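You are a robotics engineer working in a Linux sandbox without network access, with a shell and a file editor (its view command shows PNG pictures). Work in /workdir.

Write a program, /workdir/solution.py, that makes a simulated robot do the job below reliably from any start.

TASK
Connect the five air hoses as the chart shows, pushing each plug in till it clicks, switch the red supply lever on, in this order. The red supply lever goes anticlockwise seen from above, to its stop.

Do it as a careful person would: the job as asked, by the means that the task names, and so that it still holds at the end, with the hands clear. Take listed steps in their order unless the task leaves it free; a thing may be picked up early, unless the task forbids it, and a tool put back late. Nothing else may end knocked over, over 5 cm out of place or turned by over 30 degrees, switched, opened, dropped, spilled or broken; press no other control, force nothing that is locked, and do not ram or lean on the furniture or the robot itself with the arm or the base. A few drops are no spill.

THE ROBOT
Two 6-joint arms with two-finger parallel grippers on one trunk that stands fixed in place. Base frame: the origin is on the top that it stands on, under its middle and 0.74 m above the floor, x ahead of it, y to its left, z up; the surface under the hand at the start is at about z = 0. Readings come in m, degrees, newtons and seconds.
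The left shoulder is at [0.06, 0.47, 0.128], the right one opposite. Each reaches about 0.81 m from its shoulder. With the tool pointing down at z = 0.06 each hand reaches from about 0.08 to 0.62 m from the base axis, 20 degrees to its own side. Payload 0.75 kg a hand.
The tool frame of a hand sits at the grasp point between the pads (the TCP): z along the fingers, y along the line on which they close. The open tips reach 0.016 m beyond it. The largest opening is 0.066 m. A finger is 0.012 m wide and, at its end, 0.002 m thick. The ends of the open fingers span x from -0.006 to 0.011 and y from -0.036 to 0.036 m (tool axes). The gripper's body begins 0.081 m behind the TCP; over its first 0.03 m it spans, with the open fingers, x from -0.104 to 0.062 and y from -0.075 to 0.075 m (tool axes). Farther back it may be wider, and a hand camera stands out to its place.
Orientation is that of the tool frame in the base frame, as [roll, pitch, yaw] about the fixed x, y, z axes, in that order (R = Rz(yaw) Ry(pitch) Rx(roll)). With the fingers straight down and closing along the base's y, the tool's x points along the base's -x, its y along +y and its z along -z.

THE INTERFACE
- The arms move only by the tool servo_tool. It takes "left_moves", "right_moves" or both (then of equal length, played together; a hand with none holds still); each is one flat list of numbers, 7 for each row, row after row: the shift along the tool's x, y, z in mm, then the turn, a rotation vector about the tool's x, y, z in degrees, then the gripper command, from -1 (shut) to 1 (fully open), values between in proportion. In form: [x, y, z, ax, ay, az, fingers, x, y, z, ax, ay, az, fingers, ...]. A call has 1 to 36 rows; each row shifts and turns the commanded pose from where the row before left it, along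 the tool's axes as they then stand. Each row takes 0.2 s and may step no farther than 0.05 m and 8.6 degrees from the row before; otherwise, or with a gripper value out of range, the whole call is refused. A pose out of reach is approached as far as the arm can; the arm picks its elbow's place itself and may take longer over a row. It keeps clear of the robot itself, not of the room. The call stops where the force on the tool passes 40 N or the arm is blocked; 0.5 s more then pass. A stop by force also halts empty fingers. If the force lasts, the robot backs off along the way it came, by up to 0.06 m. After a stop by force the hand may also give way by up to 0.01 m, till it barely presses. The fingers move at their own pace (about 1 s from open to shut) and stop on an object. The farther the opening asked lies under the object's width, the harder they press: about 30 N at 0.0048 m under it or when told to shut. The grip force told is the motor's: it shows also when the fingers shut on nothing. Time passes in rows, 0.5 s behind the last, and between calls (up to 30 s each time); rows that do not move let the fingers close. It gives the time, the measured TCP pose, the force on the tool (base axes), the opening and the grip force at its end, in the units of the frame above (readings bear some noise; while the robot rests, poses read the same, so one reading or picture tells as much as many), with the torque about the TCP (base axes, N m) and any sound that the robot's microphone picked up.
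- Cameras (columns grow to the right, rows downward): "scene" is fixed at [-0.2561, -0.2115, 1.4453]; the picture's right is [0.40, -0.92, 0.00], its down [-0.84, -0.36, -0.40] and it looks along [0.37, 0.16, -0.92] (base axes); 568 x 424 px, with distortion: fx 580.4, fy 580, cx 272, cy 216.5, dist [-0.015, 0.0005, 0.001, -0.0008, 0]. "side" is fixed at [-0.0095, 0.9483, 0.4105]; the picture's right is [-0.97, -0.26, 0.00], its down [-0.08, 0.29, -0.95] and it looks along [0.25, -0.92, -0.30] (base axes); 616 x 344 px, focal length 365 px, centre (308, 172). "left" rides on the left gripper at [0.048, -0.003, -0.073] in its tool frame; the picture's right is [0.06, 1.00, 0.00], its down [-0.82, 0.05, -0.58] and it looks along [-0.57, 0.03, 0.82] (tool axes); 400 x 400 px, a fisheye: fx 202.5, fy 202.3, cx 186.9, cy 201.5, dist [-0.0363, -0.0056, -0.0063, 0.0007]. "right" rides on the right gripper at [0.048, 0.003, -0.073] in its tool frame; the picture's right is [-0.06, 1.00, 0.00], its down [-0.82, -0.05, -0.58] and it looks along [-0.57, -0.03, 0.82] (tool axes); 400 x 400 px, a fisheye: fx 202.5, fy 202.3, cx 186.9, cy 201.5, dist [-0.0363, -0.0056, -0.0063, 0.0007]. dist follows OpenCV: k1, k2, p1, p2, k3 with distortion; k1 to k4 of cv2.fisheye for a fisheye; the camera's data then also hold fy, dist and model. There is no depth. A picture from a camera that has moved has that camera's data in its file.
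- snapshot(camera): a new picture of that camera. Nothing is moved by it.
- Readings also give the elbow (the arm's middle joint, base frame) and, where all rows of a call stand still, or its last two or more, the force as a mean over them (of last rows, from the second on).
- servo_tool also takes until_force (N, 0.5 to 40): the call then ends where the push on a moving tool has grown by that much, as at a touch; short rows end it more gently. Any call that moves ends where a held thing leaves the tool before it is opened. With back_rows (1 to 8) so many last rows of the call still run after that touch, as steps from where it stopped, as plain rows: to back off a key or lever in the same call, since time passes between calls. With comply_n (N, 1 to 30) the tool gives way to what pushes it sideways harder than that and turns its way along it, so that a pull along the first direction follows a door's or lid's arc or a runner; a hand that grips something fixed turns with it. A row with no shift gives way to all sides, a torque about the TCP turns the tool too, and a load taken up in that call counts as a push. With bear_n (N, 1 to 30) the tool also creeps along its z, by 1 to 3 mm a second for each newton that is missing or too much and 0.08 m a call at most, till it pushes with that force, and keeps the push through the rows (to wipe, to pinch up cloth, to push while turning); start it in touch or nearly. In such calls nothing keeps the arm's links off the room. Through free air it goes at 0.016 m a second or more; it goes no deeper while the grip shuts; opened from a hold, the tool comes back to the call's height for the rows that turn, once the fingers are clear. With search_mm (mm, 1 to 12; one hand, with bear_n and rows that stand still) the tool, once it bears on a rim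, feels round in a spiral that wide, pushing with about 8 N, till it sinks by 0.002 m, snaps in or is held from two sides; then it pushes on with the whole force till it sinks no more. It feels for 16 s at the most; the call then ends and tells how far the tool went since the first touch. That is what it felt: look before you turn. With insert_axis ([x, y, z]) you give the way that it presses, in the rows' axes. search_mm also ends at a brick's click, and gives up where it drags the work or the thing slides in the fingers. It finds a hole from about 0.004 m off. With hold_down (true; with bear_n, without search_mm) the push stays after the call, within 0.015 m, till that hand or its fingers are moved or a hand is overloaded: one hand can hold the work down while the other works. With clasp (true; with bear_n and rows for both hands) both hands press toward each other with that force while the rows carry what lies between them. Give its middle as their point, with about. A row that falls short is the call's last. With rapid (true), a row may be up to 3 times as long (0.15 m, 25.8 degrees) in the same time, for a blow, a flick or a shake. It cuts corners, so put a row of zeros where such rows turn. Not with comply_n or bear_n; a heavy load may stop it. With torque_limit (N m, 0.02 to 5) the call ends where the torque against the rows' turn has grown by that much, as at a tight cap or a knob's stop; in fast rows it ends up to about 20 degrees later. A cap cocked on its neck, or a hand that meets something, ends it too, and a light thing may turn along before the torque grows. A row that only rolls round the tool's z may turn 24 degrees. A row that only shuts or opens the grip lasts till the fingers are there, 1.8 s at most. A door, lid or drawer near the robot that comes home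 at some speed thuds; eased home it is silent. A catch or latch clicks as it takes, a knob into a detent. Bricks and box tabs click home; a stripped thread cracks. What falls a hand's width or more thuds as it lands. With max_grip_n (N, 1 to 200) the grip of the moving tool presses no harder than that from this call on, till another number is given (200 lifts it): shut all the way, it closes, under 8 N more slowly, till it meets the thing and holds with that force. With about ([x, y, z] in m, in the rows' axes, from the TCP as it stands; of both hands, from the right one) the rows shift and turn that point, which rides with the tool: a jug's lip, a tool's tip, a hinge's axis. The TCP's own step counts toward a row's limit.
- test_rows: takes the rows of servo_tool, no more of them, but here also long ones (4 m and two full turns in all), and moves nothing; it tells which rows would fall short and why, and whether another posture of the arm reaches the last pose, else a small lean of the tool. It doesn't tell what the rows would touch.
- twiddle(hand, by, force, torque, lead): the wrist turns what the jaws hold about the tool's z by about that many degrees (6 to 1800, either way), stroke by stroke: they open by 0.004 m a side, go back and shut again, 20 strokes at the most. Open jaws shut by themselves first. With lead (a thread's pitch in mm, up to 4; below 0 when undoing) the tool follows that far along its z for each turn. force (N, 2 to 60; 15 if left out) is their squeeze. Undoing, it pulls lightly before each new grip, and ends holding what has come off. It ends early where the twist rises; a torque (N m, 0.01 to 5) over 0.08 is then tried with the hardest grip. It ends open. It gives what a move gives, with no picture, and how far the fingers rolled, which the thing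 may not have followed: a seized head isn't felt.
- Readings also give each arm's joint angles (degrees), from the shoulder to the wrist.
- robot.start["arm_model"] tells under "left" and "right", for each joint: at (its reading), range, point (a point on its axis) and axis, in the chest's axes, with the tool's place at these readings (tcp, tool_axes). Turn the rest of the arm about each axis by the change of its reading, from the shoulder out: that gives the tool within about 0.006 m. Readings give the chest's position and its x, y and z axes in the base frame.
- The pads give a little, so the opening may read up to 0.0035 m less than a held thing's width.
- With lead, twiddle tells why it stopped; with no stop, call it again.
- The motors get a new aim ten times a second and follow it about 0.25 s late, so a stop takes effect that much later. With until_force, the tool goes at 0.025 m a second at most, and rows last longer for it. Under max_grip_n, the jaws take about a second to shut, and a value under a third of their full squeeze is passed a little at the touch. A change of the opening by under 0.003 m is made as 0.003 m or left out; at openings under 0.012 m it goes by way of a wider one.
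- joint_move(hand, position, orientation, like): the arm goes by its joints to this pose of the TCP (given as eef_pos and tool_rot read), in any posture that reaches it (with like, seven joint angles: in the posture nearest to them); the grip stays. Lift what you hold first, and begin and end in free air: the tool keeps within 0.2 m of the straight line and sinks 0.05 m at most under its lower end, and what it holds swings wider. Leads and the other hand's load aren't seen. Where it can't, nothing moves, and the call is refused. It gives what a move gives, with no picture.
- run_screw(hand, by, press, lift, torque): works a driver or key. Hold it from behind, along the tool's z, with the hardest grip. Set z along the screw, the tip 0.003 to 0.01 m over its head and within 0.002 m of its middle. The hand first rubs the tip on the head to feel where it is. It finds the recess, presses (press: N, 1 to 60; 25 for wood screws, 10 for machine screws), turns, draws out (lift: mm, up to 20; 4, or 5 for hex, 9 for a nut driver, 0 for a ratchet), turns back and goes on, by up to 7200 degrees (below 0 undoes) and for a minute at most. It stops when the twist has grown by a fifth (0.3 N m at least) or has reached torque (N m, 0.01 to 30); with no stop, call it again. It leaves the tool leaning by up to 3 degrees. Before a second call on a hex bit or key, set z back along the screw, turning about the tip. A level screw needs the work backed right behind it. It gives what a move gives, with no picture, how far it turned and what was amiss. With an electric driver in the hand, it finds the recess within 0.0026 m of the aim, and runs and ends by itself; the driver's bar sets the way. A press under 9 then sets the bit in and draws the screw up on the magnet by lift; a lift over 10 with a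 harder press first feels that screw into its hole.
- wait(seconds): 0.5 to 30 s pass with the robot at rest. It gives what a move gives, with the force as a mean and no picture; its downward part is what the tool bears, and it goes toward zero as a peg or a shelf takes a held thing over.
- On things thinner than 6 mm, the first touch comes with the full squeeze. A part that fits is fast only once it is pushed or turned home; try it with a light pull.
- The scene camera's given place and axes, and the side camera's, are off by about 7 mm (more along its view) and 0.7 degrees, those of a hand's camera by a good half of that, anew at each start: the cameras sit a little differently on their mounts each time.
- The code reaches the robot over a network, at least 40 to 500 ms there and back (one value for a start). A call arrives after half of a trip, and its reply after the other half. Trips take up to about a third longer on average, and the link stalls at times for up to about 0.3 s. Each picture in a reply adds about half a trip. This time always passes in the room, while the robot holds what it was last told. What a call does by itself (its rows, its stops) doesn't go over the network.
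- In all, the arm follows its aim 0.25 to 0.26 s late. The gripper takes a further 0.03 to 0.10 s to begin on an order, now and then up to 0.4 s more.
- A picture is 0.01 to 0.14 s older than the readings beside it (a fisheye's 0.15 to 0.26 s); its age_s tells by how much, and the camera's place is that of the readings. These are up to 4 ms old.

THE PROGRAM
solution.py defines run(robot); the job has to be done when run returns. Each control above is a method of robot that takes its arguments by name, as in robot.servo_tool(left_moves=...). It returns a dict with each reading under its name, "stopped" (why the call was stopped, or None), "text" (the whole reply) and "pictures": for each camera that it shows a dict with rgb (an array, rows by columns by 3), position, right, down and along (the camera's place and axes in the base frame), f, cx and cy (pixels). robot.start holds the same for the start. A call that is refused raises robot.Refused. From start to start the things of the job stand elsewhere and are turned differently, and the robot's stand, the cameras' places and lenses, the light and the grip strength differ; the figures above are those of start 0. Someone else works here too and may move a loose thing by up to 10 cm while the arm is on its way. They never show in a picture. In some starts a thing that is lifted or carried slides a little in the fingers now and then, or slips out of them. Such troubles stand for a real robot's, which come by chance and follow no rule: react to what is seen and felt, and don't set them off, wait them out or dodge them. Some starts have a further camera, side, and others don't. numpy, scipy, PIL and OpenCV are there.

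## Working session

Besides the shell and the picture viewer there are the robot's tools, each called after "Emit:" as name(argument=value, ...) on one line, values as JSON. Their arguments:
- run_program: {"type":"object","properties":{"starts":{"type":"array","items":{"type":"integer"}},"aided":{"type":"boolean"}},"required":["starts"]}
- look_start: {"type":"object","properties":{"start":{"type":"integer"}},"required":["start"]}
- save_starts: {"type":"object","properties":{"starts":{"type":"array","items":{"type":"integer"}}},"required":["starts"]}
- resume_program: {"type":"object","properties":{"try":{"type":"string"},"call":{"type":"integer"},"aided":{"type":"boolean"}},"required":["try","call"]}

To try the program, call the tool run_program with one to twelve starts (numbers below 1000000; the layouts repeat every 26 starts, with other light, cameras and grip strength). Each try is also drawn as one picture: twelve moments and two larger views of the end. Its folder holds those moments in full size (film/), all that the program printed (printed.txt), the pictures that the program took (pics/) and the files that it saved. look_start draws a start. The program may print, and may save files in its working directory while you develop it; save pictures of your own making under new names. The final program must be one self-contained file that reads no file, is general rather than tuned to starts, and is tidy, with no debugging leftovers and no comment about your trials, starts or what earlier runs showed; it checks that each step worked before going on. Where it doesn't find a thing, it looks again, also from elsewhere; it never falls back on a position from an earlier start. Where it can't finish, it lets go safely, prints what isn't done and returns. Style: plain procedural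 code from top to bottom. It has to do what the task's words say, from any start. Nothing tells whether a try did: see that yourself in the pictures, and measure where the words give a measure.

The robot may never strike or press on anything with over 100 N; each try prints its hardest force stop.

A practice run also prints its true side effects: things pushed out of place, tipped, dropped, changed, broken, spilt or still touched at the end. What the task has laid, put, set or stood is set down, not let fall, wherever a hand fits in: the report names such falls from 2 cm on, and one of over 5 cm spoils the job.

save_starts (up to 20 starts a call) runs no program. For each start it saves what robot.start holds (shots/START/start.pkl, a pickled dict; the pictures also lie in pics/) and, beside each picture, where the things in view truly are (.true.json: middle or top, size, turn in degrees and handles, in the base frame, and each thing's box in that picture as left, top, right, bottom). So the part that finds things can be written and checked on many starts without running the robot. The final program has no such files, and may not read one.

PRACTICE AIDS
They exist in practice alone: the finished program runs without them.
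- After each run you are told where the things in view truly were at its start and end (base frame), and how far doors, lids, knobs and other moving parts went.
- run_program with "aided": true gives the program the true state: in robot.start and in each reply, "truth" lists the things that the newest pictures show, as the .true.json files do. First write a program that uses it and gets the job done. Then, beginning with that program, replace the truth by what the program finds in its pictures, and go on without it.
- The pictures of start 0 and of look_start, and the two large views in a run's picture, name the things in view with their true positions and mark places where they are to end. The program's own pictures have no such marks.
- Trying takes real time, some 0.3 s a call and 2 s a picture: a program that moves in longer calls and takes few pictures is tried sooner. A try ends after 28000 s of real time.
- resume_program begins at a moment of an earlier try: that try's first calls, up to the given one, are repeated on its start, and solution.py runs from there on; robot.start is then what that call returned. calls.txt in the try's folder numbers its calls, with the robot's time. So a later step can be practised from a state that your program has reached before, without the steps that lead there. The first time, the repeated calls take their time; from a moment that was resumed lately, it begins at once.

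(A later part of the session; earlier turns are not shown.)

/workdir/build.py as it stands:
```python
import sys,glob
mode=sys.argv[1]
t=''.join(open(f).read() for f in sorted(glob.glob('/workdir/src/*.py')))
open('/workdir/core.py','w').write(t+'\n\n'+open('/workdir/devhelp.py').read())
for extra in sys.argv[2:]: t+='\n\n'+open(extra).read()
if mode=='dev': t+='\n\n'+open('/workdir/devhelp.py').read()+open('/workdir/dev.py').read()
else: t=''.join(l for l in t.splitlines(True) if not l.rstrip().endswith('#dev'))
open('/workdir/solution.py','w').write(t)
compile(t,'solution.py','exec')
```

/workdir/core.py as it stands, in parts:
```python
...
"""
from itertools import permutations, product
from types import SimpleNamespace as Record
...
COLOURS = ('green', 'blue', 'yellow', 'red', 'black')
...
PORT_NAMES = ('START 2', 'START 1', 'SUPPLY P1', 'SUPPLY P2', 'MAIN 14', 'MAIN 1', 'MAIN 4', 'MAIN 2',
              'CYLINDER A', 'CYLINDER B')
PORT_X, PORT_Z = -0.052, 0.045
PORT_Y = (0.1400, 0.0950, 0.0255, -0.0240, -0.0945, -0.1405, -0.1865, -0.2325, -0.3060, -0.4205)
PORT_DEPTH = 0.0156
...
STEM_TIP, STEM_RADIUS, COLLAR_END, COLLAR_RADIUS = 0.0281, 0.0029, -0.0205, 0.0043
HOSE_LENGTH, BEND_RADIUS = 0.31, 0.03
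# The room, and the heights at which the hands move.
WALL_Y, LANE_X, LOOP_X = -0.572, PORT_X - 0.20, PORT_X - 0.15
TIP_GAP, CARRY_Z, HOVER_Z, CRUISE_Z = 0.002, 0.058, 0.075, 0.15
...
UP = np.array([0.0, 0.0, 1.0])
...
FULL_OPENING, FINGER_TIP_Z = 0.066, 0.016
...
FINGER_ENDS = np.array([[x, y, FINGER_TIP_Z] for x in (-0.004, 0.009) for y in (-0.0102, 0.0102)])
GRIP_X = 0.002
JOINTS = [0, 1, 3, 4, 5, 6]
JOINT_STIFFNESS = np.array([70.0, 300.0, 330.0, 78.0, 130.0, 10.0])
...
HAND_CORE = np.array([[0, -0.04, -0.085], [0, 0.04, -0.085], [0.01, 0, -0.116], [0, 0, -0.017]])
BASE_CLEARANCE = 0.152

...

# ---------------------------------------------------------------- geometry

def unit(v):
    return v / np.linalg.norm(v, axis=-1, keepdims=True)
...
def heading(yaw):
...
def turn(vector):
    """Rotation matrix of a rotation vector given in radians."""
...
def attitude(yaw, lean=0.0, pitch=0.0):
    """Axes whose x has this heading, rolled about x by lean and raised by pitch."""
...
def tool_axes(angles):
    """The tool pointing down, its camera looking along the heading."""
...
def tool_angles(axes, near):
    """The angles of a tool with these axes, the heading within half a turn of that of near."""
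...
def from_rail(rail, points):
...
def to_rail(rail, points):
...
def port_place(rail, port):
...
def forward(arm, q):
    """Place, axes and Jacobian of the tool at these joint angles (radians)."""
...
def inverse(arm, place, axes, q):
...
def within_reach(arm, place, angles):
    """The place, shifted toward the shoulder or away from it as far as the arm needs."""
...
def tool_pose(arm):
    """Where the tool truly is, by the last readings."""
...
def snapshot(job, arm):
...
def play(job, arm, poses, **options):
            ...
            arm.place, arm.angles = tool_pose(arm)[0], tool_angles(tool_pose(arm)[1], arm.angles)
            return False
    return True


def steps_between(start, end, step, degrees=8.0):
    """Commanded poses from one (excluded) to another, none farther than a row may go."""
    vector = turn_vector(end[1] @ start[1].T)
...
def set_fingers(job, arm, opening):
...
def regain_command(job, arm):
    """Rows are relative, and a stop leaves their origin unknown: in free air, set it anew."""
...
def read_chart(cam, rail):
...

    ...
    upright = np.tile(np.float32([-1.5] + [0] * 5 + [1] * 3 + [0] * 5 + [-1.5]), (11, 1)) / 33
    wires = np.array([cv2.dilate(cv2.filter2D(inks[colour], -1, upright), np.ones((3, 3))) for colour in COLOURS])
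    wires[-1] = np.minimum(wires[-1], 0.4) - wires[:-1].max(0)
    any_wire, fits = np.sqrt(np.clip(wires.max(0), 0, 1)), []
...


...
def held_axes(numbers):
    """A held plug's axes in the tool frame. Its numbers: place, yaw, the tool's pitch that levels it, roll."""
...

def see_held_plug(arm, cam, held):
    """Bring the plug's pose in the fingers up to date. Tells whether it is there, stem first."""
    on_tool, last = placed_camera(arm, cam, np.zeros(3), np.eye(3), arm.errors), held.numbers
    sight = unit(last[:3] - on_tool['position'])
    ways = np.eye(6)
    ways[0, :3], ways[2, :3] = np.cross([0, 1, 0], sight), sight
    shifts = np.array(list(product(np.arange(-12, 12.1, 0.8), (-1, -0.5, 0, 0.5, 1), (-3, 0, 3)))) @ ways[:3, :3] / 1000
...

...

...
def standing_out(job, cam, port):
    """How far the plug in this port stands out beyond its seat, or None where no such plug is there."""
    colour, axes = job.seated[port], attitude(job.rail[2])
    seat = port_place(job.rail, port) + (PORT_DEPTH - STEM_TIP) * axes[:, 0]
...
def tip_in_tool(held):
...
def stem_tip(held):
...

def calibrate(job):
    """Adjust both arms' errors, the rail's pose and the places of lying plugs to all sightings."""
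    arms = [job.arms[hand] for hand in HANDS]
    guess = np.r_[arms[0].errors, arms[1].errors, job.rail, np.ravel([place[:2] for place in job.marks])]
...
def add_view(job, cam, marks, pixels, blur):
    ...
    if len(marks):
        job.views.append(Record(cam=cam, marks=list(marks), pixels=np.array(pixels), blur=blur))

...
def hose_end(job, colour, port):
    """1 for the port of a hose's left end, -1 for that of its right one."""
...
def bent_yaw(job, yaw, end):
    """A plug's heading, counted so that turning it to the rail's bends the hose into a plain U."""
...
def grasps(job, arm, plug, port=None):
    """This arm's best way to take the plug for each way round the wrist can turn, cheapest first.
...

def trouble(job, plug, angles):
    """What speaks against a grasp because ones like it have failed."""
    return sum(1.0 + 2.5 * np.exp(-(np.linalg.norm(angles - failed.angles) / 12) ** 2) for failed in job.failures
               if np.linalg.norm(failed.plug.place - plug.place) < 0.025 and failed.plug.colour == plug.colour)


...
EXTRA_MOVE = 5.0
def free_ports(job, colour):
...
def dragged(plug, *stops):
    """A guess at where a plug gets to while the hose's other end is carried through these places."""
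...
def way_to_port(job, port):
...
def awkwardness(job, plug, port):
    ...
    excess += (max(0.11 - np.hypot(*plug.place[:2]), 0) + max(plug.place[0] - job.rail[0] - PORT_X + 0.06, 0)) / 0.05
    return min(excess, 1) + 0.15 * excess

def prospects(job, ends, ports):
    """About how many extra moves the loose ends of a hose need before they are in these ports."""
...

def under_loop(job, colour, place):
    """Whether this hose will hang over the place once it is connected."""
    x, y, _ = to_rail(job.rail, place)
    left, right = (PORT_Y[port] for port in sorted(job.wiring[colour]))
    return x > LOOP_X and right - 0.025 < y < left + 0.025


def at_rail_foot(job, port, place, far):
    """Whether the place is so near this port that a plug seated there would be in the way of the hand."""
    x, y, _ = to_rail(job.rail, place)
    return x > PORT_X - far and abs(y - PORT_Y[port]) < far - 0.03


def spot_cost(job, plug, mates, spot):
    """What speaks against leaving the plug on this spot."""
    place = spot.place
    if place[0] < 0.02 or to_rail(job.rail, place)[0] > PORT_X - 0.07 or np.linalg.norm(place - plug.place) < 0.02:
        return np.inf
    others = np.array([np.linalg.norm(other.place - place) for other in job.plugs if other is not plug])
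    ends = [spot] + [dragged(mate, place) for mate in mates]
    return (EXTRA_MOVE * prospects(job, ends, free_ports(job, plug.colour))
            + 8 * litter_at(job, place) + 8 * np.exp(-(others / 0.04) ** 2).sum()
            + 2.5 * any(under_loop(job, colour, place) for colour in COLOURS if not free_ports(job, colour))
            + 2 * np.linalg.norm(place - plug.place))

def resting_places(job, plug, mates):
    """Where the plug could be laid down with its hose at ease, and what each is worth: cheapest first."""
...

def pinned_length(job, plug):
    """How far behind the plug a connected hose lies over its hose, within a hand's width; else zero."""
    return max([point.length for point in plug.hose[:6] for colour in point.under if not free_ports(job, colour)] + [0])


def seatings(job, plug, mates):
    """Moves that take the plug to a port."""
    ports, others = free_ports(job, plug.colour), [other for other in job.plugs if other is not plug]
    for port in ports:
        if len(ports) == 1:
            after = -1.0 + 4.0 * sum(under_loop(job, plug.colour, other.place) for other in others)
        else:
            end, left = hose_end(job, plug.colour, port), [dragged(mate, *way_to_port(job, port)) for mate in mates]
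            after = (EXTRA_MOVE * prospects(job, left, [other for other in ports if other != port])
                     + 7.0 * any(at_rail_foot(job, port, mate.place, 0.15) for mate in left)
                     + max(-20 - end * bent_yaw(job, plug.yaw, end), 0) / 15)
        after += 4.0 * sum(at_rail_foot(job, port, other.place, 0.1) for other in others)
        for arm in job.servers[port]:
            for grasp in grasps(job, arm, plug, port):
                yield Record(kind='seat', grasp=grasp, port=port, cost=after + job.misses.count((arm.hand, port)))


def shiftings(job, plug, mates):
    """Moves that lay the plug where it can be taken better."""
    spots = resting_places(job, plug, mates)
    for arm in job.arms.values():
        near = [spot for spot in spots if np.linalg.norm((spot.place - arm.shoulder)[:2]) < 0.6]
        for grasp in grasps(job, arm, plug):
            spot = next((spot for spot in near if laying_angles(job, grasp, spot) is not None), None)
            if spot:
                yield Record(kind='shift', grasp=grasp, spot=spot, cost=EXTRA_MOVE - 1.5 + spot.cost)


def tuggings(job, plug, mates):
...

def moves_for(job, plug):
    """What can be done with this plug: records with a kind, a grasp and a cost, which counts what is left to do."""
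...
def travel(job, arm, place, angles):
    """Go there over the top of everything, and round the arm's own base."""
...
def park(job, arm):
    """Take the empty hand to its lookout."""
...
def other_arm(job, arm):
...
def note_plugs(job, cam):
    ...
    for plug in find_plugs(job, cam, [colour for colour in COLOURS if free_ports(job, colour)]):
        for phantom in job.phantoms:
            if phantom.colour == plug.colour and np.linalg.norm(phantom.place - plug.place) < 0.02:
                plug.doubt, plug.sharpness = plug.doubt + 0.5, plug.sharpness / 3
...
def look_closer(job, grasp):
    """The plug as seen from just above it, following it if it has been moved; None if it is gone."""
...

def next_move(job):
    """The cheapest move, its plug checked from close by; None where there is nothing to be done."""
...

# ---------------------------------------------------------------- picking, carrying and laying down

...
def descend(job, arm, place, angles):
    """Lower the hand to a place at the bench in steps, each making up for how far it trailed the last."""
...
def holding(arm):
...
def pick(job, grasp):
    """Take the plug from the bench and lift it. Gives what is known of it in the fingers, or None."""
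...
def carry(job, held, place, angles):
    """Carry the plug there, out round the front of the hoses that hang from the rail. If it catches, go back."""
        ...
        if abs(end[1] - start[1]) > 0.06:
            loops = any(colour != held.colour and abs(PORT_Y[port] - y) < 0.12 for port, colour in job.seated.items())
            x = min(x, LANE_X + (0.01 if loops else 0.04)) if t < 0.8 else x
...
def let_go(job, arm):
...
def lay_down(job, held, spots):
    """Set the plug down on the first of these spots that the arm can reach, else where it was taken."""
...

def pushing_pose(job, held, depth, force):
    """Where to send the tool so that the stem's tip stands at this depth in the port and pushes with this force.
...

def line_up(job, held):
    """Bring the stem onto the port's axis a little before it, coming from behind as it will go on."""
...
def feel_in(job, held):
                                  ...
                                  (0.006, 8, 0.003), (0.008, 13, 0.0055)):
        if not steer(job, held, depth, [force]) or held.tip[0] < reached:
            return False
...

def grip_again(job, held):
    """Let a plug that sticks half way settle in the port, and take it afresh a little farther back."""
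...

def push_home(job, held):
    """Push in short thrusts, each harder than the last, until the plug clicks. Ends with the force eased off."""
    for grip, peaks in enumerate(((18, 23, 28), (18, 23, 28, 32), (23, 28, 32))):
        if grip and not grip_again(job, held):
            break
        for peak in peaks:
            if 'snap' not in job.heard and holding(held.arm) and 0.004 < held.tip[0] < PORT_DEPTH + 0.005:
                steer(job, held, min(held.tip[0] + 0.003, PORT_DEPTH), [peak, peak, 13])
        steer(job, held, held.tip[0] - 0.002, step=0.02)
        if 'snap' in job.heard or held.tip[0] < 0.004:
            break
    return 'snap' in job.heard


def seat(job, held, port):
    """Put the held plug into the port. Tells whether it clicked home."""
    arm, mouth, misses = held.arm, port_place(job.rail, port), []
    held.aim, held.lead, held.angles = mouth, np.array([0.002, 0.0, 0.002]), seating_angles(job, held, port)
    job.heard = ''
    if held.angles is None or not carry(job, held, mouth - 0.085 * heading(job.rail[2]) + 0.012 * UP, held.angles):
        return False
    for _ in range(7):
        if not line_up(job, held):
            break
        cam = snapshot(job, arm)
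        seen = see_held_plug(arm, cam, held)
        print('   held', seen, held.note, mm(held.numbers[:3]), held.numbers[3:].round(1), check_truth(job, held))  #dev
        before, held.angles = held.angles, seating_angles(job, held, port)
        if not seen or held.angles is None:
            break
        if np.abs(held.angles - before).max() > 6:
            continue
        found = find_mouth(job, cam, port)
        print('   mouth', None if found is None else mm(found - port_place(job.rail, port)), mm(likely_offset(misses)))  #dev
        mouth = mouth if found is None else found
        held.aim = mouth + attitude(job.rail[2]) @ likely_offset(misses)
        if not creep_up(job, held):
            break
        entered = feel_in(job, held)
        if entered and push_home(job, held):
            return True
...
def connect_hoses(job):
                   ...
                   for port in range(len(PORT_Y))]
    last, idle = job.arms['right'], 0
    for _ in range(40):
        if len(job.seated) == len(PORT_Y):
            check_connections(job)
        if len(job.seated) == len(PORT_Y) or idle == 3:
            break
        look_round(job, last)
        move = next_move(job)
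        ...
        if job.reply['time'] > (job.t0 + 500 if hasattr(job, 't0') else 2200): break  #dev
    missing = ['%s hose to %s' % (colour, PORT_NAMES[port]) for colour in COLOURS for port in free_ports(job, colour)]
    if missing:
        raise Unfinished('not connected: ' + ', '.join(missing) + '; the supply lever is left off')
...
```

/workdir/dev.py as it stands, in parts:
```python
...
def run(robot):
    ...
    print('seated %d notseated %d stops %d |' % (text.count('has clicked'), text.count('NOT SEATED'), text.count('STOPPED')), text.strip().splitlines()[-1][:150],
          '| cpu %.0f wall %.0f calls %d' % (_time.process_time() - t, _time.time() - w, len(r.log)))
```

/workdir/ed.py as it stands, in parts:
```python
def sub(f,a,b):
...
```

View /workdir/v/a.png

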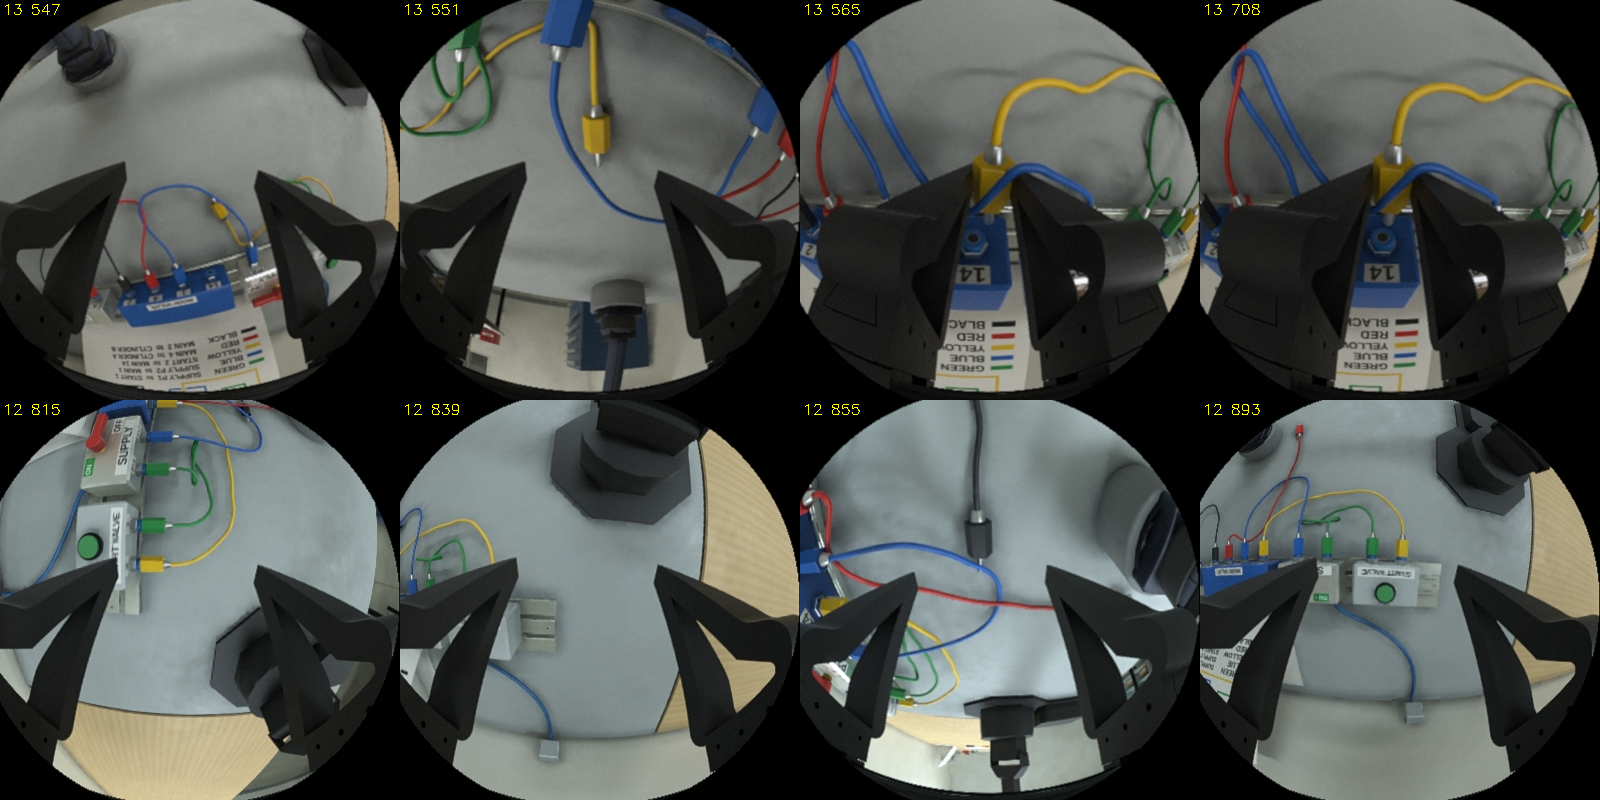

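```bash
cd /workdir; for s in 2 5 10 11 13 16; do grep inspect runs/020_start$s/dev.txt | awk '{printf "%s:%s(%s) ", $2,$3,$5} END {print ""}'; done; grep -A14 "   lever [0-9-]" runs/020_start5/dev.txt | cut -c1-100; cat ed.py
```

```text
0:0.2(0.46) 1:-0.1(0.40) 2:0.2(0.41) 3:-0.0(0.40) 4:-0.4(0.45) 5:0.5(0.40) 6:0.3(0.42) 7:0.5(0.43) 8:0.3(0.42) 9:0.0(0.44) 
0:-0.1(0.43) 1:0.4(0.38) 2:0.4(0.40) 3:0.4(0.40) 4:0.1(0.45) 5:0.9(0.39) 6:0.6(0.45) 7:0.0(0.46) 8:-0.3(0.43) 9:-1.2(0.45) 
0:-0.1(0.44) 1:0.3(0.39) 2:0.8(0.40) 3:1.0(0.39) 4:0.8(0.45) 5:1.6(0.41) 6:0.6(0.44) 7:0.4(0.45) 8:0.7(0.42) 9:-0.3(0.48) 
0:0.2(0.42) 1:0.5(0.39) 2:0.7(0.40) 3:0.7(0.39) 4:0.4(0.45) 5:0.8(0.40) 6:-0.0(0.41) 7:-0.3(0.42) 8:-0.7(0.40) 9:-1.3(0.43) 
0:-0.6(0.43) 1:0.1(0.39) 2:-0.2(0.39) 3:1.6(0.40) 4:0.0(0.44) 5:0.3(0.38) 6:0.1(0.43) 7:0.2(0.46) 8:0.0(0.42) 9:0.5(0.45) 
0:1.2(0.43) 1:0.9(0.38) 2:0.8(0.39) 3:0.5(0.39) 4:-0.3(0.44) 5:0.2(0.39) 6:-0.1(0.42) 7:-0.1(0.44) 8:-0.1(0.43) 9:-0.6(0.46) 
   lever -2.5 [-0.8  1.5  1.9]
    -2.5 0.003 [ 9.6  0.1 -5.2] [-6.7  6.8 -1.3] None
    12.5 0.003 [ 5.7 -1.9  0.7] [-7.7  8.2 -1.7] None
    27.5 0.003 [ 8.2 -0.9  1.7] [-8.2  6.9 -2. ] None
    42.5 0.003 [6.2 1.5 0.5] [-7.7  5.3 -0.4] None
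    57.5 0.003 [6.9 5.  1.6] [-7.4  4.2 -0.1] None
    72.5 0.003 [8.  6.5 0.4] [-4.4  1.8  1.4] None
    87.5 0.003 [ 5.9  5.  -1.5] [ 2.7 -6.   3.6] None
    90 0.005 [-0.  -0.2 -0.3] [  5.2 -10.    5.4] None
    90 0.01 [0.  0.1 0.2] [ 10.3 -15.5   2.6] None
    90 0.015 [0.6 2.1 0. ] [ 15.3 -19.9   1.2] None
    90 0.02 [-1.3  0.2  0.8] [ 17.  -24.   -1.1] None
   [pic 571 left]
   lever now 91.0
All five hoses are connected and the supply is on.
def sub(f,a,b):
    f='/workdir/src/'+f; t=open(f).read(); assert t.count(a)==1,(f,a,t.count(a)); open(f,'w').write(t.replace(a,b))
def between(f,a,b,new):
    f='/workdir/src/'+f; t=open(f).read(); i=t.index(a); j=t.index(b,i) if b else len(t); open(f,'w').write(t[:i]+new+t[j:])
H,V,C,P,A,LV,M='10_head.py','20_vision.py','30_calib.py','40_plan.py','50_act.py','60_lever.py','70_main.py'
```

```bash
cd /workdir; cat > e.py <<'E'
from ed import *
# --- held estimate
sub(V,"""        return False
    held.numbers = numbers
    return True
""","""        return False
    tip = numbers[:3] + STEM_TIP * axes[:, 0]
    numbers[3:5] -= np.clip(numbers[3:5] - [0, last[4]], *UNSURE_ANGLES)
    held.numbers = np.r_[tip - STEM_TIP * held_axes(numbers)[:, 0], numbers[3:]]
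    return True
""")
sub(V,"""def see_held_plug(arm, cam, held):
    \"\"\"Bring the plug's pose in the fingers up to date. Tells whether it is there, stem first.\"\"\"
""","""def see_held_plug(arm, cam, held):
    \"\"\"Bring the plug's pose in the fingers up to date. Tells whether it is there, stem first.

    The picture shows the stem's tip well, but the plug's angles only roughly: small changes of these are ignored.
    \"\"\"
""")
sub(H,"GRIP_X = 0.002\n","GRIP_X, UNSURE_ANGLES = 0.002, ((-1.5, -3.5), (1.5, 2.0))\n")
sub(H,"BASE_CLEARANCE = 0.152","BASE_CLEARANCE, STEADY_TORQUE = 0.152, 9.2")
sub(H,"WALL_Y, LANE_X, LOOP_X = -0.572, PORT_X - 0.20, PORT_X - 0.15","WALL_Y, LANE_X = -0.572, PORT_X - 0.20")
# --- memory
sub(C,"        job.views.append(Record(cam=cam, marks","        cam = {key: value for key, value in cam.items() if np.ndim(value) < 2 and key not in ('tool', 'maps')}\n        job.views.append(Record(cam=cam, marks")
t=open('src/'+C).read().replace("if np.ndim(value) < 2 and key not in ('tool', 'maps')","if key in LENS_KEYS").replace("\n\ndef calibrate(job)","LENS_KEYS = ('hand', 'q', 'model', 'f', 'fy', 'cx', 'cy', 'dist')\n\n\ndef calibrate(job)",1); open('src/'+C,'w').write(t)
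between(P,"def trouble(job","\n\n# ------",'''def trouble(job, plug, angles):
    """What speaks against a grasp because ones like it have failed."""
    return sum(1.0 + 2.5 * np.exp(-(np.linalg.norm(angles - tried) / 12) ** 2) for colour, place, tried in job.failures
               if colour == plug.colour and np.linalg.norm(place - plug.place) < 0.025)
''')
# --- planner
between(P,"def under_loop","def at_rail_foot",'''def under_loop(job, colour, place):
    """Whether this hose hangs over the place once it is connected."""
    x, y, _ = to_rail(job.rail, place)
    left, right = (PORT_Y[port] for port in sorted(job.wiring[colour]))
    depth = 0.425 * np.sqrt(HOSE_LENGTH ** 2 - (left - right) ** 2)
    return x > PORT_X - 0.048 - depth and right - 0.025 < y < left + 0.025


def loops_over(job, place):
    return [colour for colour in COLOURS if not free_ports(job, colour) and under_loop(job, colour, place)]


def covering_cost(job, colour):
    """What speaks against connecting this hose now: the loose plugs and hoses that it would hang over."""
    others = [plug for plug in job.plugs if plug.colour != colour]
    hoses = sum(any(under_loop(job, colour, place) for place in np.linspace(first.place, second.place, 9))
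                for first, second in combinations(others, 2) if first.colour == second.colour)
    return 6.0 * sum(under_loop(job, colour, plug.place) for plug in others) + 1.5 * hoses


''')
sub(H,"from itertools import permutations, product","from itertools import combinations, permutations, product")
sub(P,"""    return min(excess, 1) + 0.15 * excess""","""    return min(excess, 1) + 0.15 * excess + 0.6 * bool(loops_over(job, plug.place))""")
sub(P,"""            + 2.5 * any(under_loop(job, colour, place) for colour in COLOURS if not free_ports(job, colour))
""","""            + 2.5 * any(under_loop(job, colour, place) for colour in COLOURS if colour != plug.colour)
            + 6 * any(under_loop(job, colour, place) for colour in job.seated.values() if colour != plug.colour)
""")
between(P,"def pinned_length","def shiftings",'''def pinned_length(job, plug):
    """How far behind the plug a connected hose lies over its hose, within a hand's width; else zero."""
    return max([point.length for point in plug.hose[:6] for colour in point.under if not free_ports(job, colour)] + [0])


def lifting_cost(job, plug):
    """What speaks against lifting the plug: other hoses that would come up with it."""
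    snagged = sum(colour == plug.colour and np.linalg.norm(place - plug.place) < 0.04 for colour, place in job.snags)
    return 8.0 * (snagged + bool(pinned_length(job, plug))) + 2.0 * any(point.under for point in plug.hose[:6])


def lever_arm(job, arm, port):
    """How far the port's axis passes from the arm's first joint, which bears most of the push."""
    return abs((port_place(job.rail, port) - arm.shoulder) @ heading(job.rail[2] + 90))


def seatings(job, plug, mates):
    """Moves that take the plug to a port."""
    ports, others = free_ports(job, plug.colour), [other for other in job.plugs if other is not plug]
    for port in ports:
        after = covering_cost(job, plug.colour) + 4.0 * sum(at_rail_foot(job, port, other.place, 0.1) for other in others)
        if len(ports) == 2:
            end, left = hose_end(job, plug.colour, port), [dragged(mate, *way_to_port(job, port)) for mate in mates]
            after += (EXTRA_MOVE * prospects(job, left, [other for other in ports if other != port])
                      + 7.0 * any(at_rail_foot(job, port, mate.place, 0.15) for mate in left)
                      + max(-20 - end * bent_yaw(job, plug.yaw, end), 0) / 15)
        for arm in job.servers[port]:
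            weakness = 30 * max(lever_arm(job, arm, port) - 0.45, 0) + job.misses.count((arm.hand, port))
            for grasp in grasps(job, arm, plug, port):
                yield Record(kind='seat', grasp=grasp, port=port, cost=after + weakness)


''')
between(P,"def moves_for",None,'''def moves_for(job, plug, focus):
    """What can be done with this plug: records with a kind, a grasp and a cost, which counts what is left to do.

    While hoses of the focus colours are being finished, other plugs are only moved out of their way.
    """
    mates = [other for other in job.plugs if other.colour == plug.colour and other is not plug]
    urgency = (EXTRA_MOVE * prospects(job, [plug] + mates, free_ports(job, plug.colour)) - 3 * plug.doubt
               + 1.5 * any(under_loop(job, colour, plug.place) for colour in COLOURS if colour != plug.colour))
    lifting, again = lifting_cost(job, plug), job.shifts.count(plug.colour)
    kinds = [(1.5, seatings, lifting), (9.0, shiftings, lifting + again), (0, tuggings, 4 + again)]
    if focus and plug.colour not in focus:
        kinds = kinds[1:2] if any(under_loop(job, colour, plug.place) for colour in focus) else []
    moves = []
    for enough, kind, extra in kinds:
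        for move in kind(job, plug, mates):
            move.plug, move.mates = plug, mates
            move.cost += move.grasp.cost + extra - urgency
            moves.append(move)
        if any(move.cost < enough for move in moves):
            break
    return moves
''')
between(A,"def next_move","# ---------------------------------------------------------------- picking",'''def best_move(job, focus):
    """The cheapest move, its plug checked from close by; None where there is nothing to be done."""
    moves = [move for plug in job.plugs for move in moves_for(job, plug, focus)]
    latest = None
    for patience in range(8):
        if not any(not focus or move.plug.colour in focus and move.cost < 20 for move in moves):
            break
        best = min(moves, key=lambda move: move.cost - (1 + patience) * (move.plug is latest))
        plug = best.plug
        if best.kind == 'tug' or plug is latest and plug.close is best.grasp.arm:
            return best
        latest = look_closer(job, best.grasp)
        print('  closer', plug.colour, plug.place[:2].round(3), 'cost %.1f' % best.cost, '->', latest and (latest.place[:2].round(3), round(latest.yaw)))  #dev
        job.plugs = [other for other in job.plugs if other is not plug]
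        moves = [move for move in moves if move.plug is not plug]
        if latest:
            job.plugs.append(latest)
            moves += moves_for(job, latest, focus)
        else:
            job.phantoms.append((plug.colour, plug.place))
    return None


def next_move(job):
    """Hoses tangle least when each is finished before the next is begun."""
    begun = [colour for colour in COLOURS if len(free_ports(job, colour)) == 1]
    return begun and best_move(job, begun) or best_move(job, [])


''')
sub(A,"""        for phantom in job.phantoms:
            if phantom.colour == plug.colour and np.linalg.norm(phantom.place - plug.place) < 0.02:""","""        for colour, place in job.phantoms:
            if colour == plug.colour and np.linalg.norm(place - plug.place) < 0.02:""")
# --- pushing
between(A,"def pushing_pose","def line_up",'''def pushing_pose(job, held, depth, force, tilt):
    """Where to send the tool so that the stem's tip stands at this depth in the port and pushes with this force.

    The joints are springs, so they are commanded as far beyond as the force bends them.
    """
    arm, axis, axes = held.arm, heading(job.rail[2]), tool_axes(held.angles + [0, 0, tilt])
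    tip = axes @ tip_in_tool(held)
    q = inverse(arm, held.aim + depth * axis - tip + held.lead, axes, arm.q)
    torques = forward(arm, q)[2].T @ np.r_[force * axis, np.cross(tip, force * axis)]
    place, axes, _ = forward(arm, q + torques / JOINT_STIFFNESS)
    return place, tool_angles(axes, held.angles)


def steer(job, held, depth, thrusts=((0, 0),), step=0.045):
    """Send the stem's tip to this depth, with these pairs of force and tilt in turn.

    Leaves in held.tip where it has got to: its depth, and how far it is left of the aim and above it.
    Before the port the hand makes up for how far it trails; in the bore it follows the plug instead.
    """
    arm, rail_axes = held.arm, attitude(job.rail[2])
    through = move(job, arm, *[(*pushing_pose(job, held, depth, *thrust), step) for thrust in thrusts], rest=1)
    held.tip = (stem_tip(held) - held.aim) @ rail_axes
    error, in_free_air = np.clip(held.tip - [depth, 0, 0], -0.004, 0.004), depth < -0.002 or not holding(arm)
    if in_free_air or held.tip[0] < 0.003:
        held.lead = held.lead - rail_axes @ (error * [0.5 * in_free_air, 0.5, 0.5])
    else:
        held.aim = held.aim + rail_axes @ (error * [0, 0.3, 0.3])
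    print('   press %.1f %d' % (depth * 1000, max(thrusts)[0] + 0.0), mm(held.tip), mm(held.lead), held.arm.force, mm(held.arm.width), 'SNAP' * ('snap' in job.heard), 'ROCK' * (len(thrusts) > 4))  #dev
    return through and holding(arm)


''')
sub(A,"steer(job, held, depth, [force]) or","steer(job, held, depth, [(force, 0)]) or")
between(A,"def grip_again",None,'''def push_home(job, held):
    """Push in short thrusts, each harder than the last, until the plug clicks. Ends with the force eased off."""
    steady = min(23, STEADY_TORQUE / lever_arm(job, held.arm, held.port))
    rocking = [(steady, tilt) for tilt in (0, 1.5, 3, 1.5, 0, -1.5, -3, -1.5, 0)]
    for thrusts in ([(18, 0)] * 2, [(23, 0)] * 2, rocking, [(28, 0)] * 2, [(32, 0)] * 2):
        if held.port in (1, 7) and held.port not in job.seated and job.robot.truth: break  #dev
        if 'snap' not in job.heard and holding(held.arm) and 0.004 < held.tip[0] < PORT_DEPTH + 0.004:
            steer(job, held, min(held.tip[0] + 0.003, PORT_DEPTH), thrusts + [(13, 0)])
    steer(job, held, held.tip[0] - 0.002, step=0.02)
    held.clicked = 'snap' in job.heard


def seat(job, held, port):
    """Put the held plug into the port. Tells whether it went in; held.clicked tells whether it is home."""
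    arm, mouth, misses = held.arm, port_place(job.rail, port), []
    held.port, held.aim, held.lead = port, mouth, np.array([0.002, 0.0, 0.002])
    held.angles, job.heard = seating_angles(job, held, port), ''
    if held.angles is None or not carry(job, held, mouth - 0.085 * heading(job.rail[2]) + 0.012 * UP, held.angles):
        return False
    for _ in range(7):
        if not line_up(job, held):
            break
        cam = snapshot(job, arm)
        seen = see_held_plug(arm, cam, held)
        print('   held', seen, held.note, mm(held.numbers[:3]), held.numbers[3:].round(1), check_truth(job, held))  #dev
        angles = seating_angles(job, held, port)
        if not seen or angles is None:
            break
        change, held.angles = np.abs(angles - held.angles).max(), angles
        if change > 6:
            continue
        found = find_mouth(job, cam, port)
        print('   mouth', None if found is None else mm(found - port_place(job.rail, port)), mm(likely_offset(misses)))  #dev
        mouth = mouth if found is None else found
        held.aim = mouth + attitude(job.rail[2]) @ likely_offset(misses)
        if not creep_up(job, held):
            break
        if feel_in(job, held):
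            push_home(job, held)
            if held.clicked or held.tip[0] > 0.008:
                return True
        else:
            misses.append((stem_tip(held) - mouth) @ attitude(job.rail[2]))
    move(job, arm, (tool_pose(arm)[0] - 0.04 * heading(job.rail[2]), held.angles, 0.01), rest=1)
    return False


# ---------------------------------------------------------------- checking a connection

def inspect(job, held):
    """How far this plug stands out of its port, seen from just above it; None where the port is empty."""
    arm, angles = held.arm, (job.rail[2], 0, 0)
    park(job, other_arm(job, arm))
    arm.opening = FULL_OPENING
    for aside in (0.0, 0.025, -0.025):
        place = from_rail(job.rail, [PORT_X, PORT_Y[held.port] + aside, 0.115])
        travel(job, arm, within_reach(arm, place, angles), angles)
        out = standing_out(job, snapshot(job, arm), held.port)
        print('   inspect', held.port, None if out is None else mm(out), standing_out.note)  #dev
        if out is not None:
            return out
    return None


def push_again(job, held, out):
    """Take a plug afresh that stands out of its port by so much, and push it home."""
    arm, depth = held.arm, max(PORT_DEPTH - out, 0.005)
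    held.numbers = np.array([GRIP_X - 0.002, 0, 0.008, 0, 10, 0])
    held.angles, job.heard = seating_angles(job, held, held.port), ''
    place = held.aim + (depth - 0.016) * heading(job.rail[2]) - tool_axes(held.angles) @ tip_in_tool(held)
    if arm.adrift:
        regain_command(job, arm)
    arm.opening = 0.028
    if travel(job, arm, place + 0.05 * UP, held.angles) and descend(job, arm, place, held.angles):
        for short in (0.012, 0.009, 0.006, 0.003, 0.0):
            steer(job, held, depth - short)
        set_fingers(job, arm, 0.0)
        print('   again', mm(arm.width))  #dev
        if holding(arm) and steer(job, held, depth + 0.002, [(8, 0)]):
            push_home(job, held)
    let_go(job, arm)


def secure(job, port):
    """See that the plug in this port is home, pushing it again where it is not. Strike it off where it has come out."""
    held = job.seated[port]
    out = inspect(job, held)
    for _ in range(3):
        if out is not None and (out > 0.0022 or not held.clicked):
            push_again(job, held, out)
            out = inspect(job, held)
    if out is None:
        print('The', job.seated.pop(port).colour, 'hose has come out of', PORT_NAMES[port])
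    return out is not None and out < (0.003 if held.clicked else 0.0015)


# ---------------------------------------------------------------- making a move

def firmly_held(held):
    return abs(held.numbers[0] - GRIP_X) < 0.007 and held.numbers[2] < 0.0175


def make_move(job, move):
    """Pick the plug and seat it, or bring it to where it can be taken better."""
    grasp, arm, plug = move.grasp, move.grasp.arm, move.plug
    failure = (plug.colour, grasp.plug.place, grasp.angles)
    print('%.0f' % job.reply['time'], arm.hand, plug.colour, plug.place[:2].round(3), grasp.angles.round(), grasp.opening, 'grasp %.1f cost %.1f' % (grasp.cost, move.cost), '->', PORT_NAMES[move.port] if move.kind == 'seat' else (move.spot.place[:2].round(3), round(move.spot.yaw)) if move.kind == 'shift' else ('TUG', grasp.place[:2].round(3), move.pull[:2].round(2)), 'PINNED' * bool(pinned_length(job, plug)))  #dev
    if move.kind != 'seat':
        job.shifts.append(plug.colour)
    if move.kind == 'tug':
        park(job, other_arm(job, arm))
        if not tug(job, grasp, move.pull):
            job.failures.append(failure)
        return
    held = pick(job, grasp)
    if held is None:
        job.failures.append(failure)
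        let_go(job, arm)
    elif move.kind == 'shift':
        lay_down(job, held, [move.spot])
    elif not see_held_plug(arm, snapshot(job, arm), held):
        print('   not seen', held.note)  #dev
        job.failures.append(failure)
        lay_down(job, held, [])
    elif (firmly_held(held) or len(job.misses) > 3) and seat(job, held, move.port):
        let_go(job, arm)
        held.grasp, job.seated[move.port] = None, held
        if held.clicked or secure(job, move.port):
            print('The', plug.colour, 'hose has clicked into', PORT_NAMES[move.port])
    else:
        print('   NOT SEATED', mm(held.numbers[:3]))  #dev
        job.misses.append((arm.hand, move.port))
        lay_down(job, held, resting_places(job, plug, move.mates))
    if held and held.caught:
        job.snags.append((plug.colour, plug.place))
''')
sub(A,"for port, colour in job.seated.items())","for port, other in job.seated.items())")
sub(A,"loops = any(colour != held.colour","loops = any(other.colour != held.colour")
sub(P,"for colour in job.seated.values() if colour != plug.colour)","for colour in COLOURS\n                      if colour != plug.colour and len(free_ports(job, colour)) < 2)")
sub(V,"colour, axes = job.seated[port], attitude","colour, axes = job.seated[port].colour, attitude")
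sub(M,"""        if len(job.seated) == len(PORT_Y):
            check_connections(job)
        if len(job.seated) == len(PORT_Y) or idle == 3:
            break
""","""        if len(job.seated) == len(PORT_Y):
            loose = [port for port in sorted(job.seated) if not secure(job, port)]
        if len(job.seated) == len(PORT_Y) or idle == 3:
            break
""")
sub(M,"last, idle = job.arms['right'], 0","last, idle, loose = job.arms['right'], 0, []")
sub(M,"""    missing = ['%s hose to %s' % (colour, PORT_NAMES[port]) for colour in COLOURS for port in free_ports(job, colour)]
""","""    missing = ['%s hose to %s' % (colour, PORT_NAMES[port]) for colour in COLOURS for port in job.wiring[colour]
               if port not in job.seated or port in loose]
""")
E
python3 e.py && python3 build.py dev && grep -n "job.seated\|job.failures\|phantoms" src/*.py | cut -c1-150; python3 -m pyflakes core.py | head
```

```text
src/20_vision.py:135:               for port in job.seated]
src/20_vision.py:374:    colour, axes = job.seated[port].colour, attitude(job.rail[2])
src/30_calib.py:52:        if port not in job.seated and abs(unit(place - cam['position']) @ cam['right']) < 0.5:
src/40_plan.py:19:    boxes = np.array(list(RAIL_BOXES) + [seated_box(port) for port in job.seated])
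src/40_plan.py:106:    return sum(1.0 + 2.5 * np.exp(-(np.linalg.norm(angles - tried) / 12) ** 2) for colour, place, tried in job.failures
src/40_plan.py:116:    return [port for port in job.wiring[colour] if port not in job.seated]
src/40_plan.py:122:        if port in job.seated:
src/50_act.py:38:        for colour, place in job.phantoms:
src/50_act.py:67:        if count >= 3 and sum(plug.doubt < (0.5 if count < 7 else 1) for plug in job.plugs) == len(PORT_Y) - len(job.seated):
src/50_act.py:121:            job.phantoms.append((plug.colour, plug.place))
src/50_act.py:205:            loops = any(other.colour != held.colour and abs(PORT_Y[port] - y) < 0.12 for port, other in job.seated.items())
src/50_act.py:347:        if held.port in (1, 7) and held.port not in job.seated and job.robot.truth: break  #dev
src/50_act.py:427:    held = job.seated[port]
src/50_act.py:434:        print('The', job.seated.pop(port).colour, 'hose has come out of', PORT_NAMES[port])
src/50_act.py:454:            job.failures.append(failure)
src/50_act.py:458:        job.failures.append(failure)
src/50_act.py:464:        job.failures.append(failure)
src/50_act.py:468:        held.grasp, job.seated[move.port] = None, held
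src/70_main.py:10:        if len(job.seated) == len(PORT_Y):
src/70_main.py:11:            loose = [port for port in sorted(job.seated) if not secure(job, port)]
src/70_main.py:12:        if len(job.seated) == len(PORT_Y) or idle == 3:
src/70_main.py:23:               if port not in job.seated or port in loose]
src/70_main.py:30:                 wiring=None, views=[], marks=[], seated={}, plugs=[], phantoms=[], failures=[], misses=[], shifts=[], snags=[])
python3.13: No module named pyflakes
```

```bash
cd /workdir; cat > e.py <<'E'
from ed import *
between(P,"def covering_cost","def at_rail_foot",'''def covering_cost(job, colour, removed=None):
    """What speaks against connecting this hose now: the loose plugs and hoses that it would hang over."""
    others = [plug for plug in job.plugs if plug.colour != colour]
    hoses = sum(any(under_loop(job, colour, place) for place in np.linspace(first.place, second.place, 9))
                for first, second in combinations(others, 2) if first.colour == second.colour)
    return 8.0 * sum(under_loop(job, colour, plug.place) for plug in others if plug is not removed) + 1.5 * hoses


''')
between(P,"            + 2.5 * any(under_loop(job, colour, place)","            + 2 * np.linalg.norm(place - plug.place))","""            + max([2.5 + 7 * (len(free_ports(job, colour)) < 2 or under_loop(job, colour, plug.place))
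                   for colour in COLOURS if colour != plug.colour and under_loop(job, colour, place)] + [0])
""")
sub(P,"after = covering_cost(job, plug.colour) + 4.0 *","after = 4.0 *")
between(P,"    mates = [other for other in job.plugs if other.colour == plug.colour and other is not plug]\n    urgency",None,'''    mates = [other for other in job.plugs if other.colour == plug.colour and other is not plug]
    urgency = EXTRA_MOVE * prospects(job, [plug] + mates, free_ports(job, plug.colour)) - 3 * plug.doubt
    choice = focus or {other.colour for other in job.plugs}
    least, cleared = (min(covering_cost(job, colour, removed) for colour in choice) for removed in (None, plug))
    lifting, shifting = lifting_cost(job, plug), job.shifts.count(plug.colour) + cleared - least
    moves = []
    for kind, extra, enough in ((seatings, lifting + covering_cost(job, plug.colour) - least, 1.5 + cleared - least),
                                (shiftings, lifting + shifting, 9.0), (tuggings, 4 + shifting, 0)):
        if plug.colour not in choice and (kind is not shiftings or cleared == least):
            continue
        for move in kind(job, plug, mates):
            move.plug, move.mates = plug, mates
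            move.cost += move.grasp.cost + extra - urgency
            moves.append(move)
        if any(move.cost < enough for move in moves):
            break
    return moves
''')
E
python3 e.py && python3 build.py dev && cat > t43.py <<'E'
# first decisions of the current planner on logged runs: replays with the run's own code up to the Nth next_move, then asks the new planner
from rp import *
import core, time
f=sys.argv[1]; Ns=[int(x) for x in sys.argv[2:]]; m=module(f); r=Replay(f); orig=m.next_move; n=[0]
import copy
def hook(job):
    if n[0] in Ns:
        j=copy.copy(job); j.seated={p:core.Record(colour=c) if isinstance(c,str) else c for p,c in job.seated.items()}; j.failures=[]; t=time.time()
        begun=[c for c in core.COLOURS if len(core.free_ports(j,c))==1]
        mv=sorted([x for p in j.plugs for x in core.moves_for(j,p,begun)],key=lambda x:x.cost)
        E=sys.stderr
        print(f,n[0],'%.1fs'%(time.time()-t),begun,' '.join('%s(%.2f,%.2f,%d)'%(p.colour[:3],*p.place[:2],p.yaw) for p in sorted(j.plugs,key=lambda p:p.colour)),{c[:3]:core.covering_cost(j,c) for c in core.COLOURS},file=E)
        for x in mv[:4]: print('   %.1f'%x.cost,x.kind,x.grasp.arm.hand,x.plug.colour,x.plug.place[:2].round(2),core.PORT_NAMES[x.port] if x.kind=='seat' else x.spot.place[:2].round(2) if x.kind=='shift' else '',file=E)
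    if n[0]>=max(Ns): raise End('')
    n[0]+=1
    return orig(job)
m.next_move=hook; go(m,r)
E
(python3 t43.py 020_start12 0 & python3 t43.py 020_start9 0; wait; python3 t43.py 020_start13 0 & python3 t43.py 020_start2 0; wait) 2>&1 | sed 's/np.float64//g'
```

```text
020_start9 0 1.4s [] bla(0.24,-0.06,85) bla(0.21,-0.41,-92) blu(0.09,0.01,100) blu(0.15,-0.33,-79) gre(0.29,0.48,95) gre(0.32,0.13,-80) red(0.15,-0.04,-88) red(0.14,0.31,93) yel(0.17,0.38,87) yel(0.16,0.03,-90) {'gre': (0.0), 'blu': (9.5), 'yel': (9.5), 'red': (9.5), 'bla': (0.0)}
   -6.5 shift left blue [0.09 0.01] [0.26 0.36]
   -5.5 shift left blue [0.09 0.01] [0.26 0.36]
   -5.3 shift right blue [0.09 0.01] [0.26 0.03]
   -3.4 shift right red [ 0.15 -0.04] [ 0.26 -0.3 ]

020_start12 0 1.8s [] bla(0.13,0.00,92) bla(0.13,-0.35,-87) blu(0.19,-0.13,91) blu(0.19,-0.48,-86) gre(0.20,0.06,-95) gre(0.24,0.41,84) red(0.07,-0.04,-81) red(0.02,0.30,104) yel(0.17,0.17,-99) yel(0.24,0.52,76) {'gre': (9.5), 'blu': (19.0), 'yel': (9.5), 'red': (19.0), 'bla': (9.5)}
   -11.7 shift right blue [ 0.19 -0.13] [0.12 0.09]
   -11.2 shift left blue [ 0.19 -0.13] [0.12 0.09]
   -9.1 shift left blue [ 0.19 -0.13] [0.12 0.09]
   -8.6 shift right green [0.2  0.06] [ 0.08 -0.18]

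020_start13 0 1.8s [] bla(0.29,-0.10,102) bla(0.35,-0.44,-84) blu(0.09,0.05,98) blu(0.13,-0.29,-81) gre(0.35,0.13,-91) gre(0.36,0.48,87) red(0.22,0.08,-106) red(0.31,0.42,74) yel(0.14,-0.08,-86) yel(0.11,0.27,99) {'gre': (1.5), 'blu': (19.0), 'yel': (11.0), 'red': (9.5), 'bla': (0.0)}
   -5.4 shift left blue [0.09 0.05] [0.22 0.3 ]
   -3.9 seat left green [0.36 0.48] START 1
   -3.5 shift left blue [0.09 0.05] [0.22 0.3 ]
   -2.6 seat right black [ 0.35 -0.44] CYLINDER B

020_start2 0 1.7s [] bla(0.27,-0.11,90) bla(0.27,-0.45,-86) blu(0.27,0.02,75) blu(0.19,-0.32,-102) gre(0.27,0.13,-94) gre(0.34,0.48,71) red(0.21,0.05,-98) red(0.29,0.39,77) yel(0.07,-0.03,-85) yel(0.05,0.32,100) {'gre': (1.5), 'blu': (19.0), 'yel': (11.0), 'red': (11.0), 'bla': (1.5)}
   -6.0 seat left green [0.34 0.48] START 1
   -1.4 seat right black [ 0.27 -0.11] MAIN 2
   -0.9 seat right black [ 0.27 -0.45] CYLINDER B
   0.3 shift left blue [0.27 0.02] [0.12 0.12]
```

```bash
cd /workdir; cat > e.py <<'E'
from ed import *
between(P,"def moves_for",None,'''def moves_for(job, plug, focus):
    """What can be done with this plug: records with a kind, a grasp and a cost, which counts what is left to do.

    While hoses of the focus colours are being finished, other plugs are only moved out of their way.
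    """
    mates = [other for other in job.plugs if other.colour == plug.colour and other is not plug]
    needed = EXTRA_MOVE * prospects(job, [plug] + mates, free_ports(job, plug.colour))
    choice = focus or {other.colour for other in job.plugs}
    least, cleared = (min(covering_cost(job, colour, removed) for colour in choice) for removed in (None, plug))
    out_of_turn = covering_cost(job, plug.colour) - least
    shifting = job.shifts.count(plug.colour) + (cleared - least or out_of_turn)
    lifting, moves = lifting_cost(job, plug), []
    for kind, extra, enough in ((seatings, lifting + out_of_turn, 1.5 + cleared - least),
                                (shiftings, lifting + shifting, 9.0 + shifting), (tuggings, 4 + shifting, 0)):
        if plug.colour not in choice and (kind is not shiftings or cleared == least):
            continue
        for move in kind(job, plug, mates):
            move.plug, move.mates = plug, mates
            move.cost += move.grasp.cost + 3 * plug.doubt - needed
            move.cost = max(move.cost, move.cost / 4) + extra
            moves.append(move)
        if any(move.cost < enough for move in moves):
            break
    return moves
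''')
E
python3 e.py && python3 build.py dev; (python3 t43.py 020_start12 0 & python3 t43.py 020_start9 0; wait; python3 t43.py 020_start14 0 & python3 t43.py 020_start16 0; wait) 2>&1 | sed 's/np.float64//g'
```

```text
020_start9 0 1.5s [] bla(0.24,-0.06,85) bla(0.21,-0.41,-92) blu(0.09,0.01,100) blu(0.15,-0.33,-79) gre(0.29,0.48,95) gre(0.32,0.13,-80) red(0.15,-0.04,-88) red(0.14,0.31,93) yel(0.17,0.38,87) yel(0.16,0.03,-90) {'gre': (0.0), 'blu': (9.5), 'yel': (9.5), 'red': (9.5), 'bla': (0.0)}
   -0.4 seat right black [ 0.21 -0.41] CYLINDER B
   -0.1 seat left green [0.32 0.13] SUPPLY P1
   0.0 seat right black [ 0.24 -0.06] MAIN 2
   2.2 seat left green [0.29 0.48] START 1

020_start12 0 1.7s [] bla(0.13,0.00,92) bla(0.13,-0.35,-87) blu(0.19,-0.13,91) blu(0.19,-0.48,-86) gre(0.20,0.06,-95) gre(0.24,0.41,84) red(0.07,-0.04,-81) red(0.02,0.30,104) yel(0.17,0.17,-99) yel(0.24,0.52,76) {'gre': (9.5), 'blu': (19.0), 'yel': (9.5), 'red': (19.0), 'bla': (9.5)}
   -8.9 shift right blue [ 0.19 -0.13] [0.12 0.09]
   -8.8 shift left blue [ 0.19 -0.13] [0.12 0.09]
   -8.3 shift left blue [ 0.19 -0.13] [0.12 0.09]
   -8.2 shift right green [0.2  0.06] [ 0.08 -0.18]

020_start16 0 1.3s [] bla(0.33,-0.29,-85) bla(0.31,0.06,89) blu(0.09,-0.32,-94) blu(0.17,0.01,63) gre(0.27,-0.01,-100) gre(0.28,0.33,91) red(0.24,0.08,-85) red(0.23,0.43,89) yel(0.11,-0.05,-103) yel(0.15,0.30,89) {'gre': (1.5), 'blu': (20.5), 'yel': (28.5), 'red': (11.0), 'bla': (0.0)}
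   -0.2 seat right black [ 0.33 -0.29] CYLINDER B
   1.4 seat right black [0.31 0.06] MAIN 2
   1.6 seat left green [0.28 0.33] START 1
   1.7 seat left green [ 0.27 -0.01] SUPPLY P1

020_start14 0 1.9s [] bla(0.19,-0.00,101) bla(0.26,-0.34,-81) blu(0.30,-0.09,75) blu(0.19,-0.42,-106) gre(0.29,0.05,-96) gre(0.31,0.40,87) red(0.26,0.41,86) red(0.23,0.06,-94) yel(0.18,-0.05,-88) yel(0.16,0.30,90) {'gre': (1.5), 'blu': (19.0), 'yel': (11.0), 'red': (11.0), 'bla': (9.5)}
   -0.0 seat left green [0.31 0.4 ] START 1
   0.1 seat left green [0.29 0.05] SUPPLY P1
   8.1 seat right black [ 0.26 -0.34] CYLINDER B
   9.2 seat left yellow [0.16 0.3 ] START 2
```

```bash
cd /workdir; python3 - <<'E'
t=open('dev.py').read()
t=t.replace("'| cpu %.0f wall %.0f calls %d' % (_time.process_time() - t, _time.time() - w, len(r.log)))","'| cpu %.0f wall %.0f rss %d' % (_time.process_time() - t, _time.time() - w, __import__('resource').getrusage(0).ru_maxrss / 1024))")
open('dev.py','w').write(t)
E
sed -i 's/job.t0 + 500 if hasattr(job, .t0.) else 2200/job.t0 + 500 if hasattr(job, "t0") else 1500/' src/70_main.py; python3 build.py dev; rm -rf src_021; cp -r src src_021
```

```text
(no output)
```

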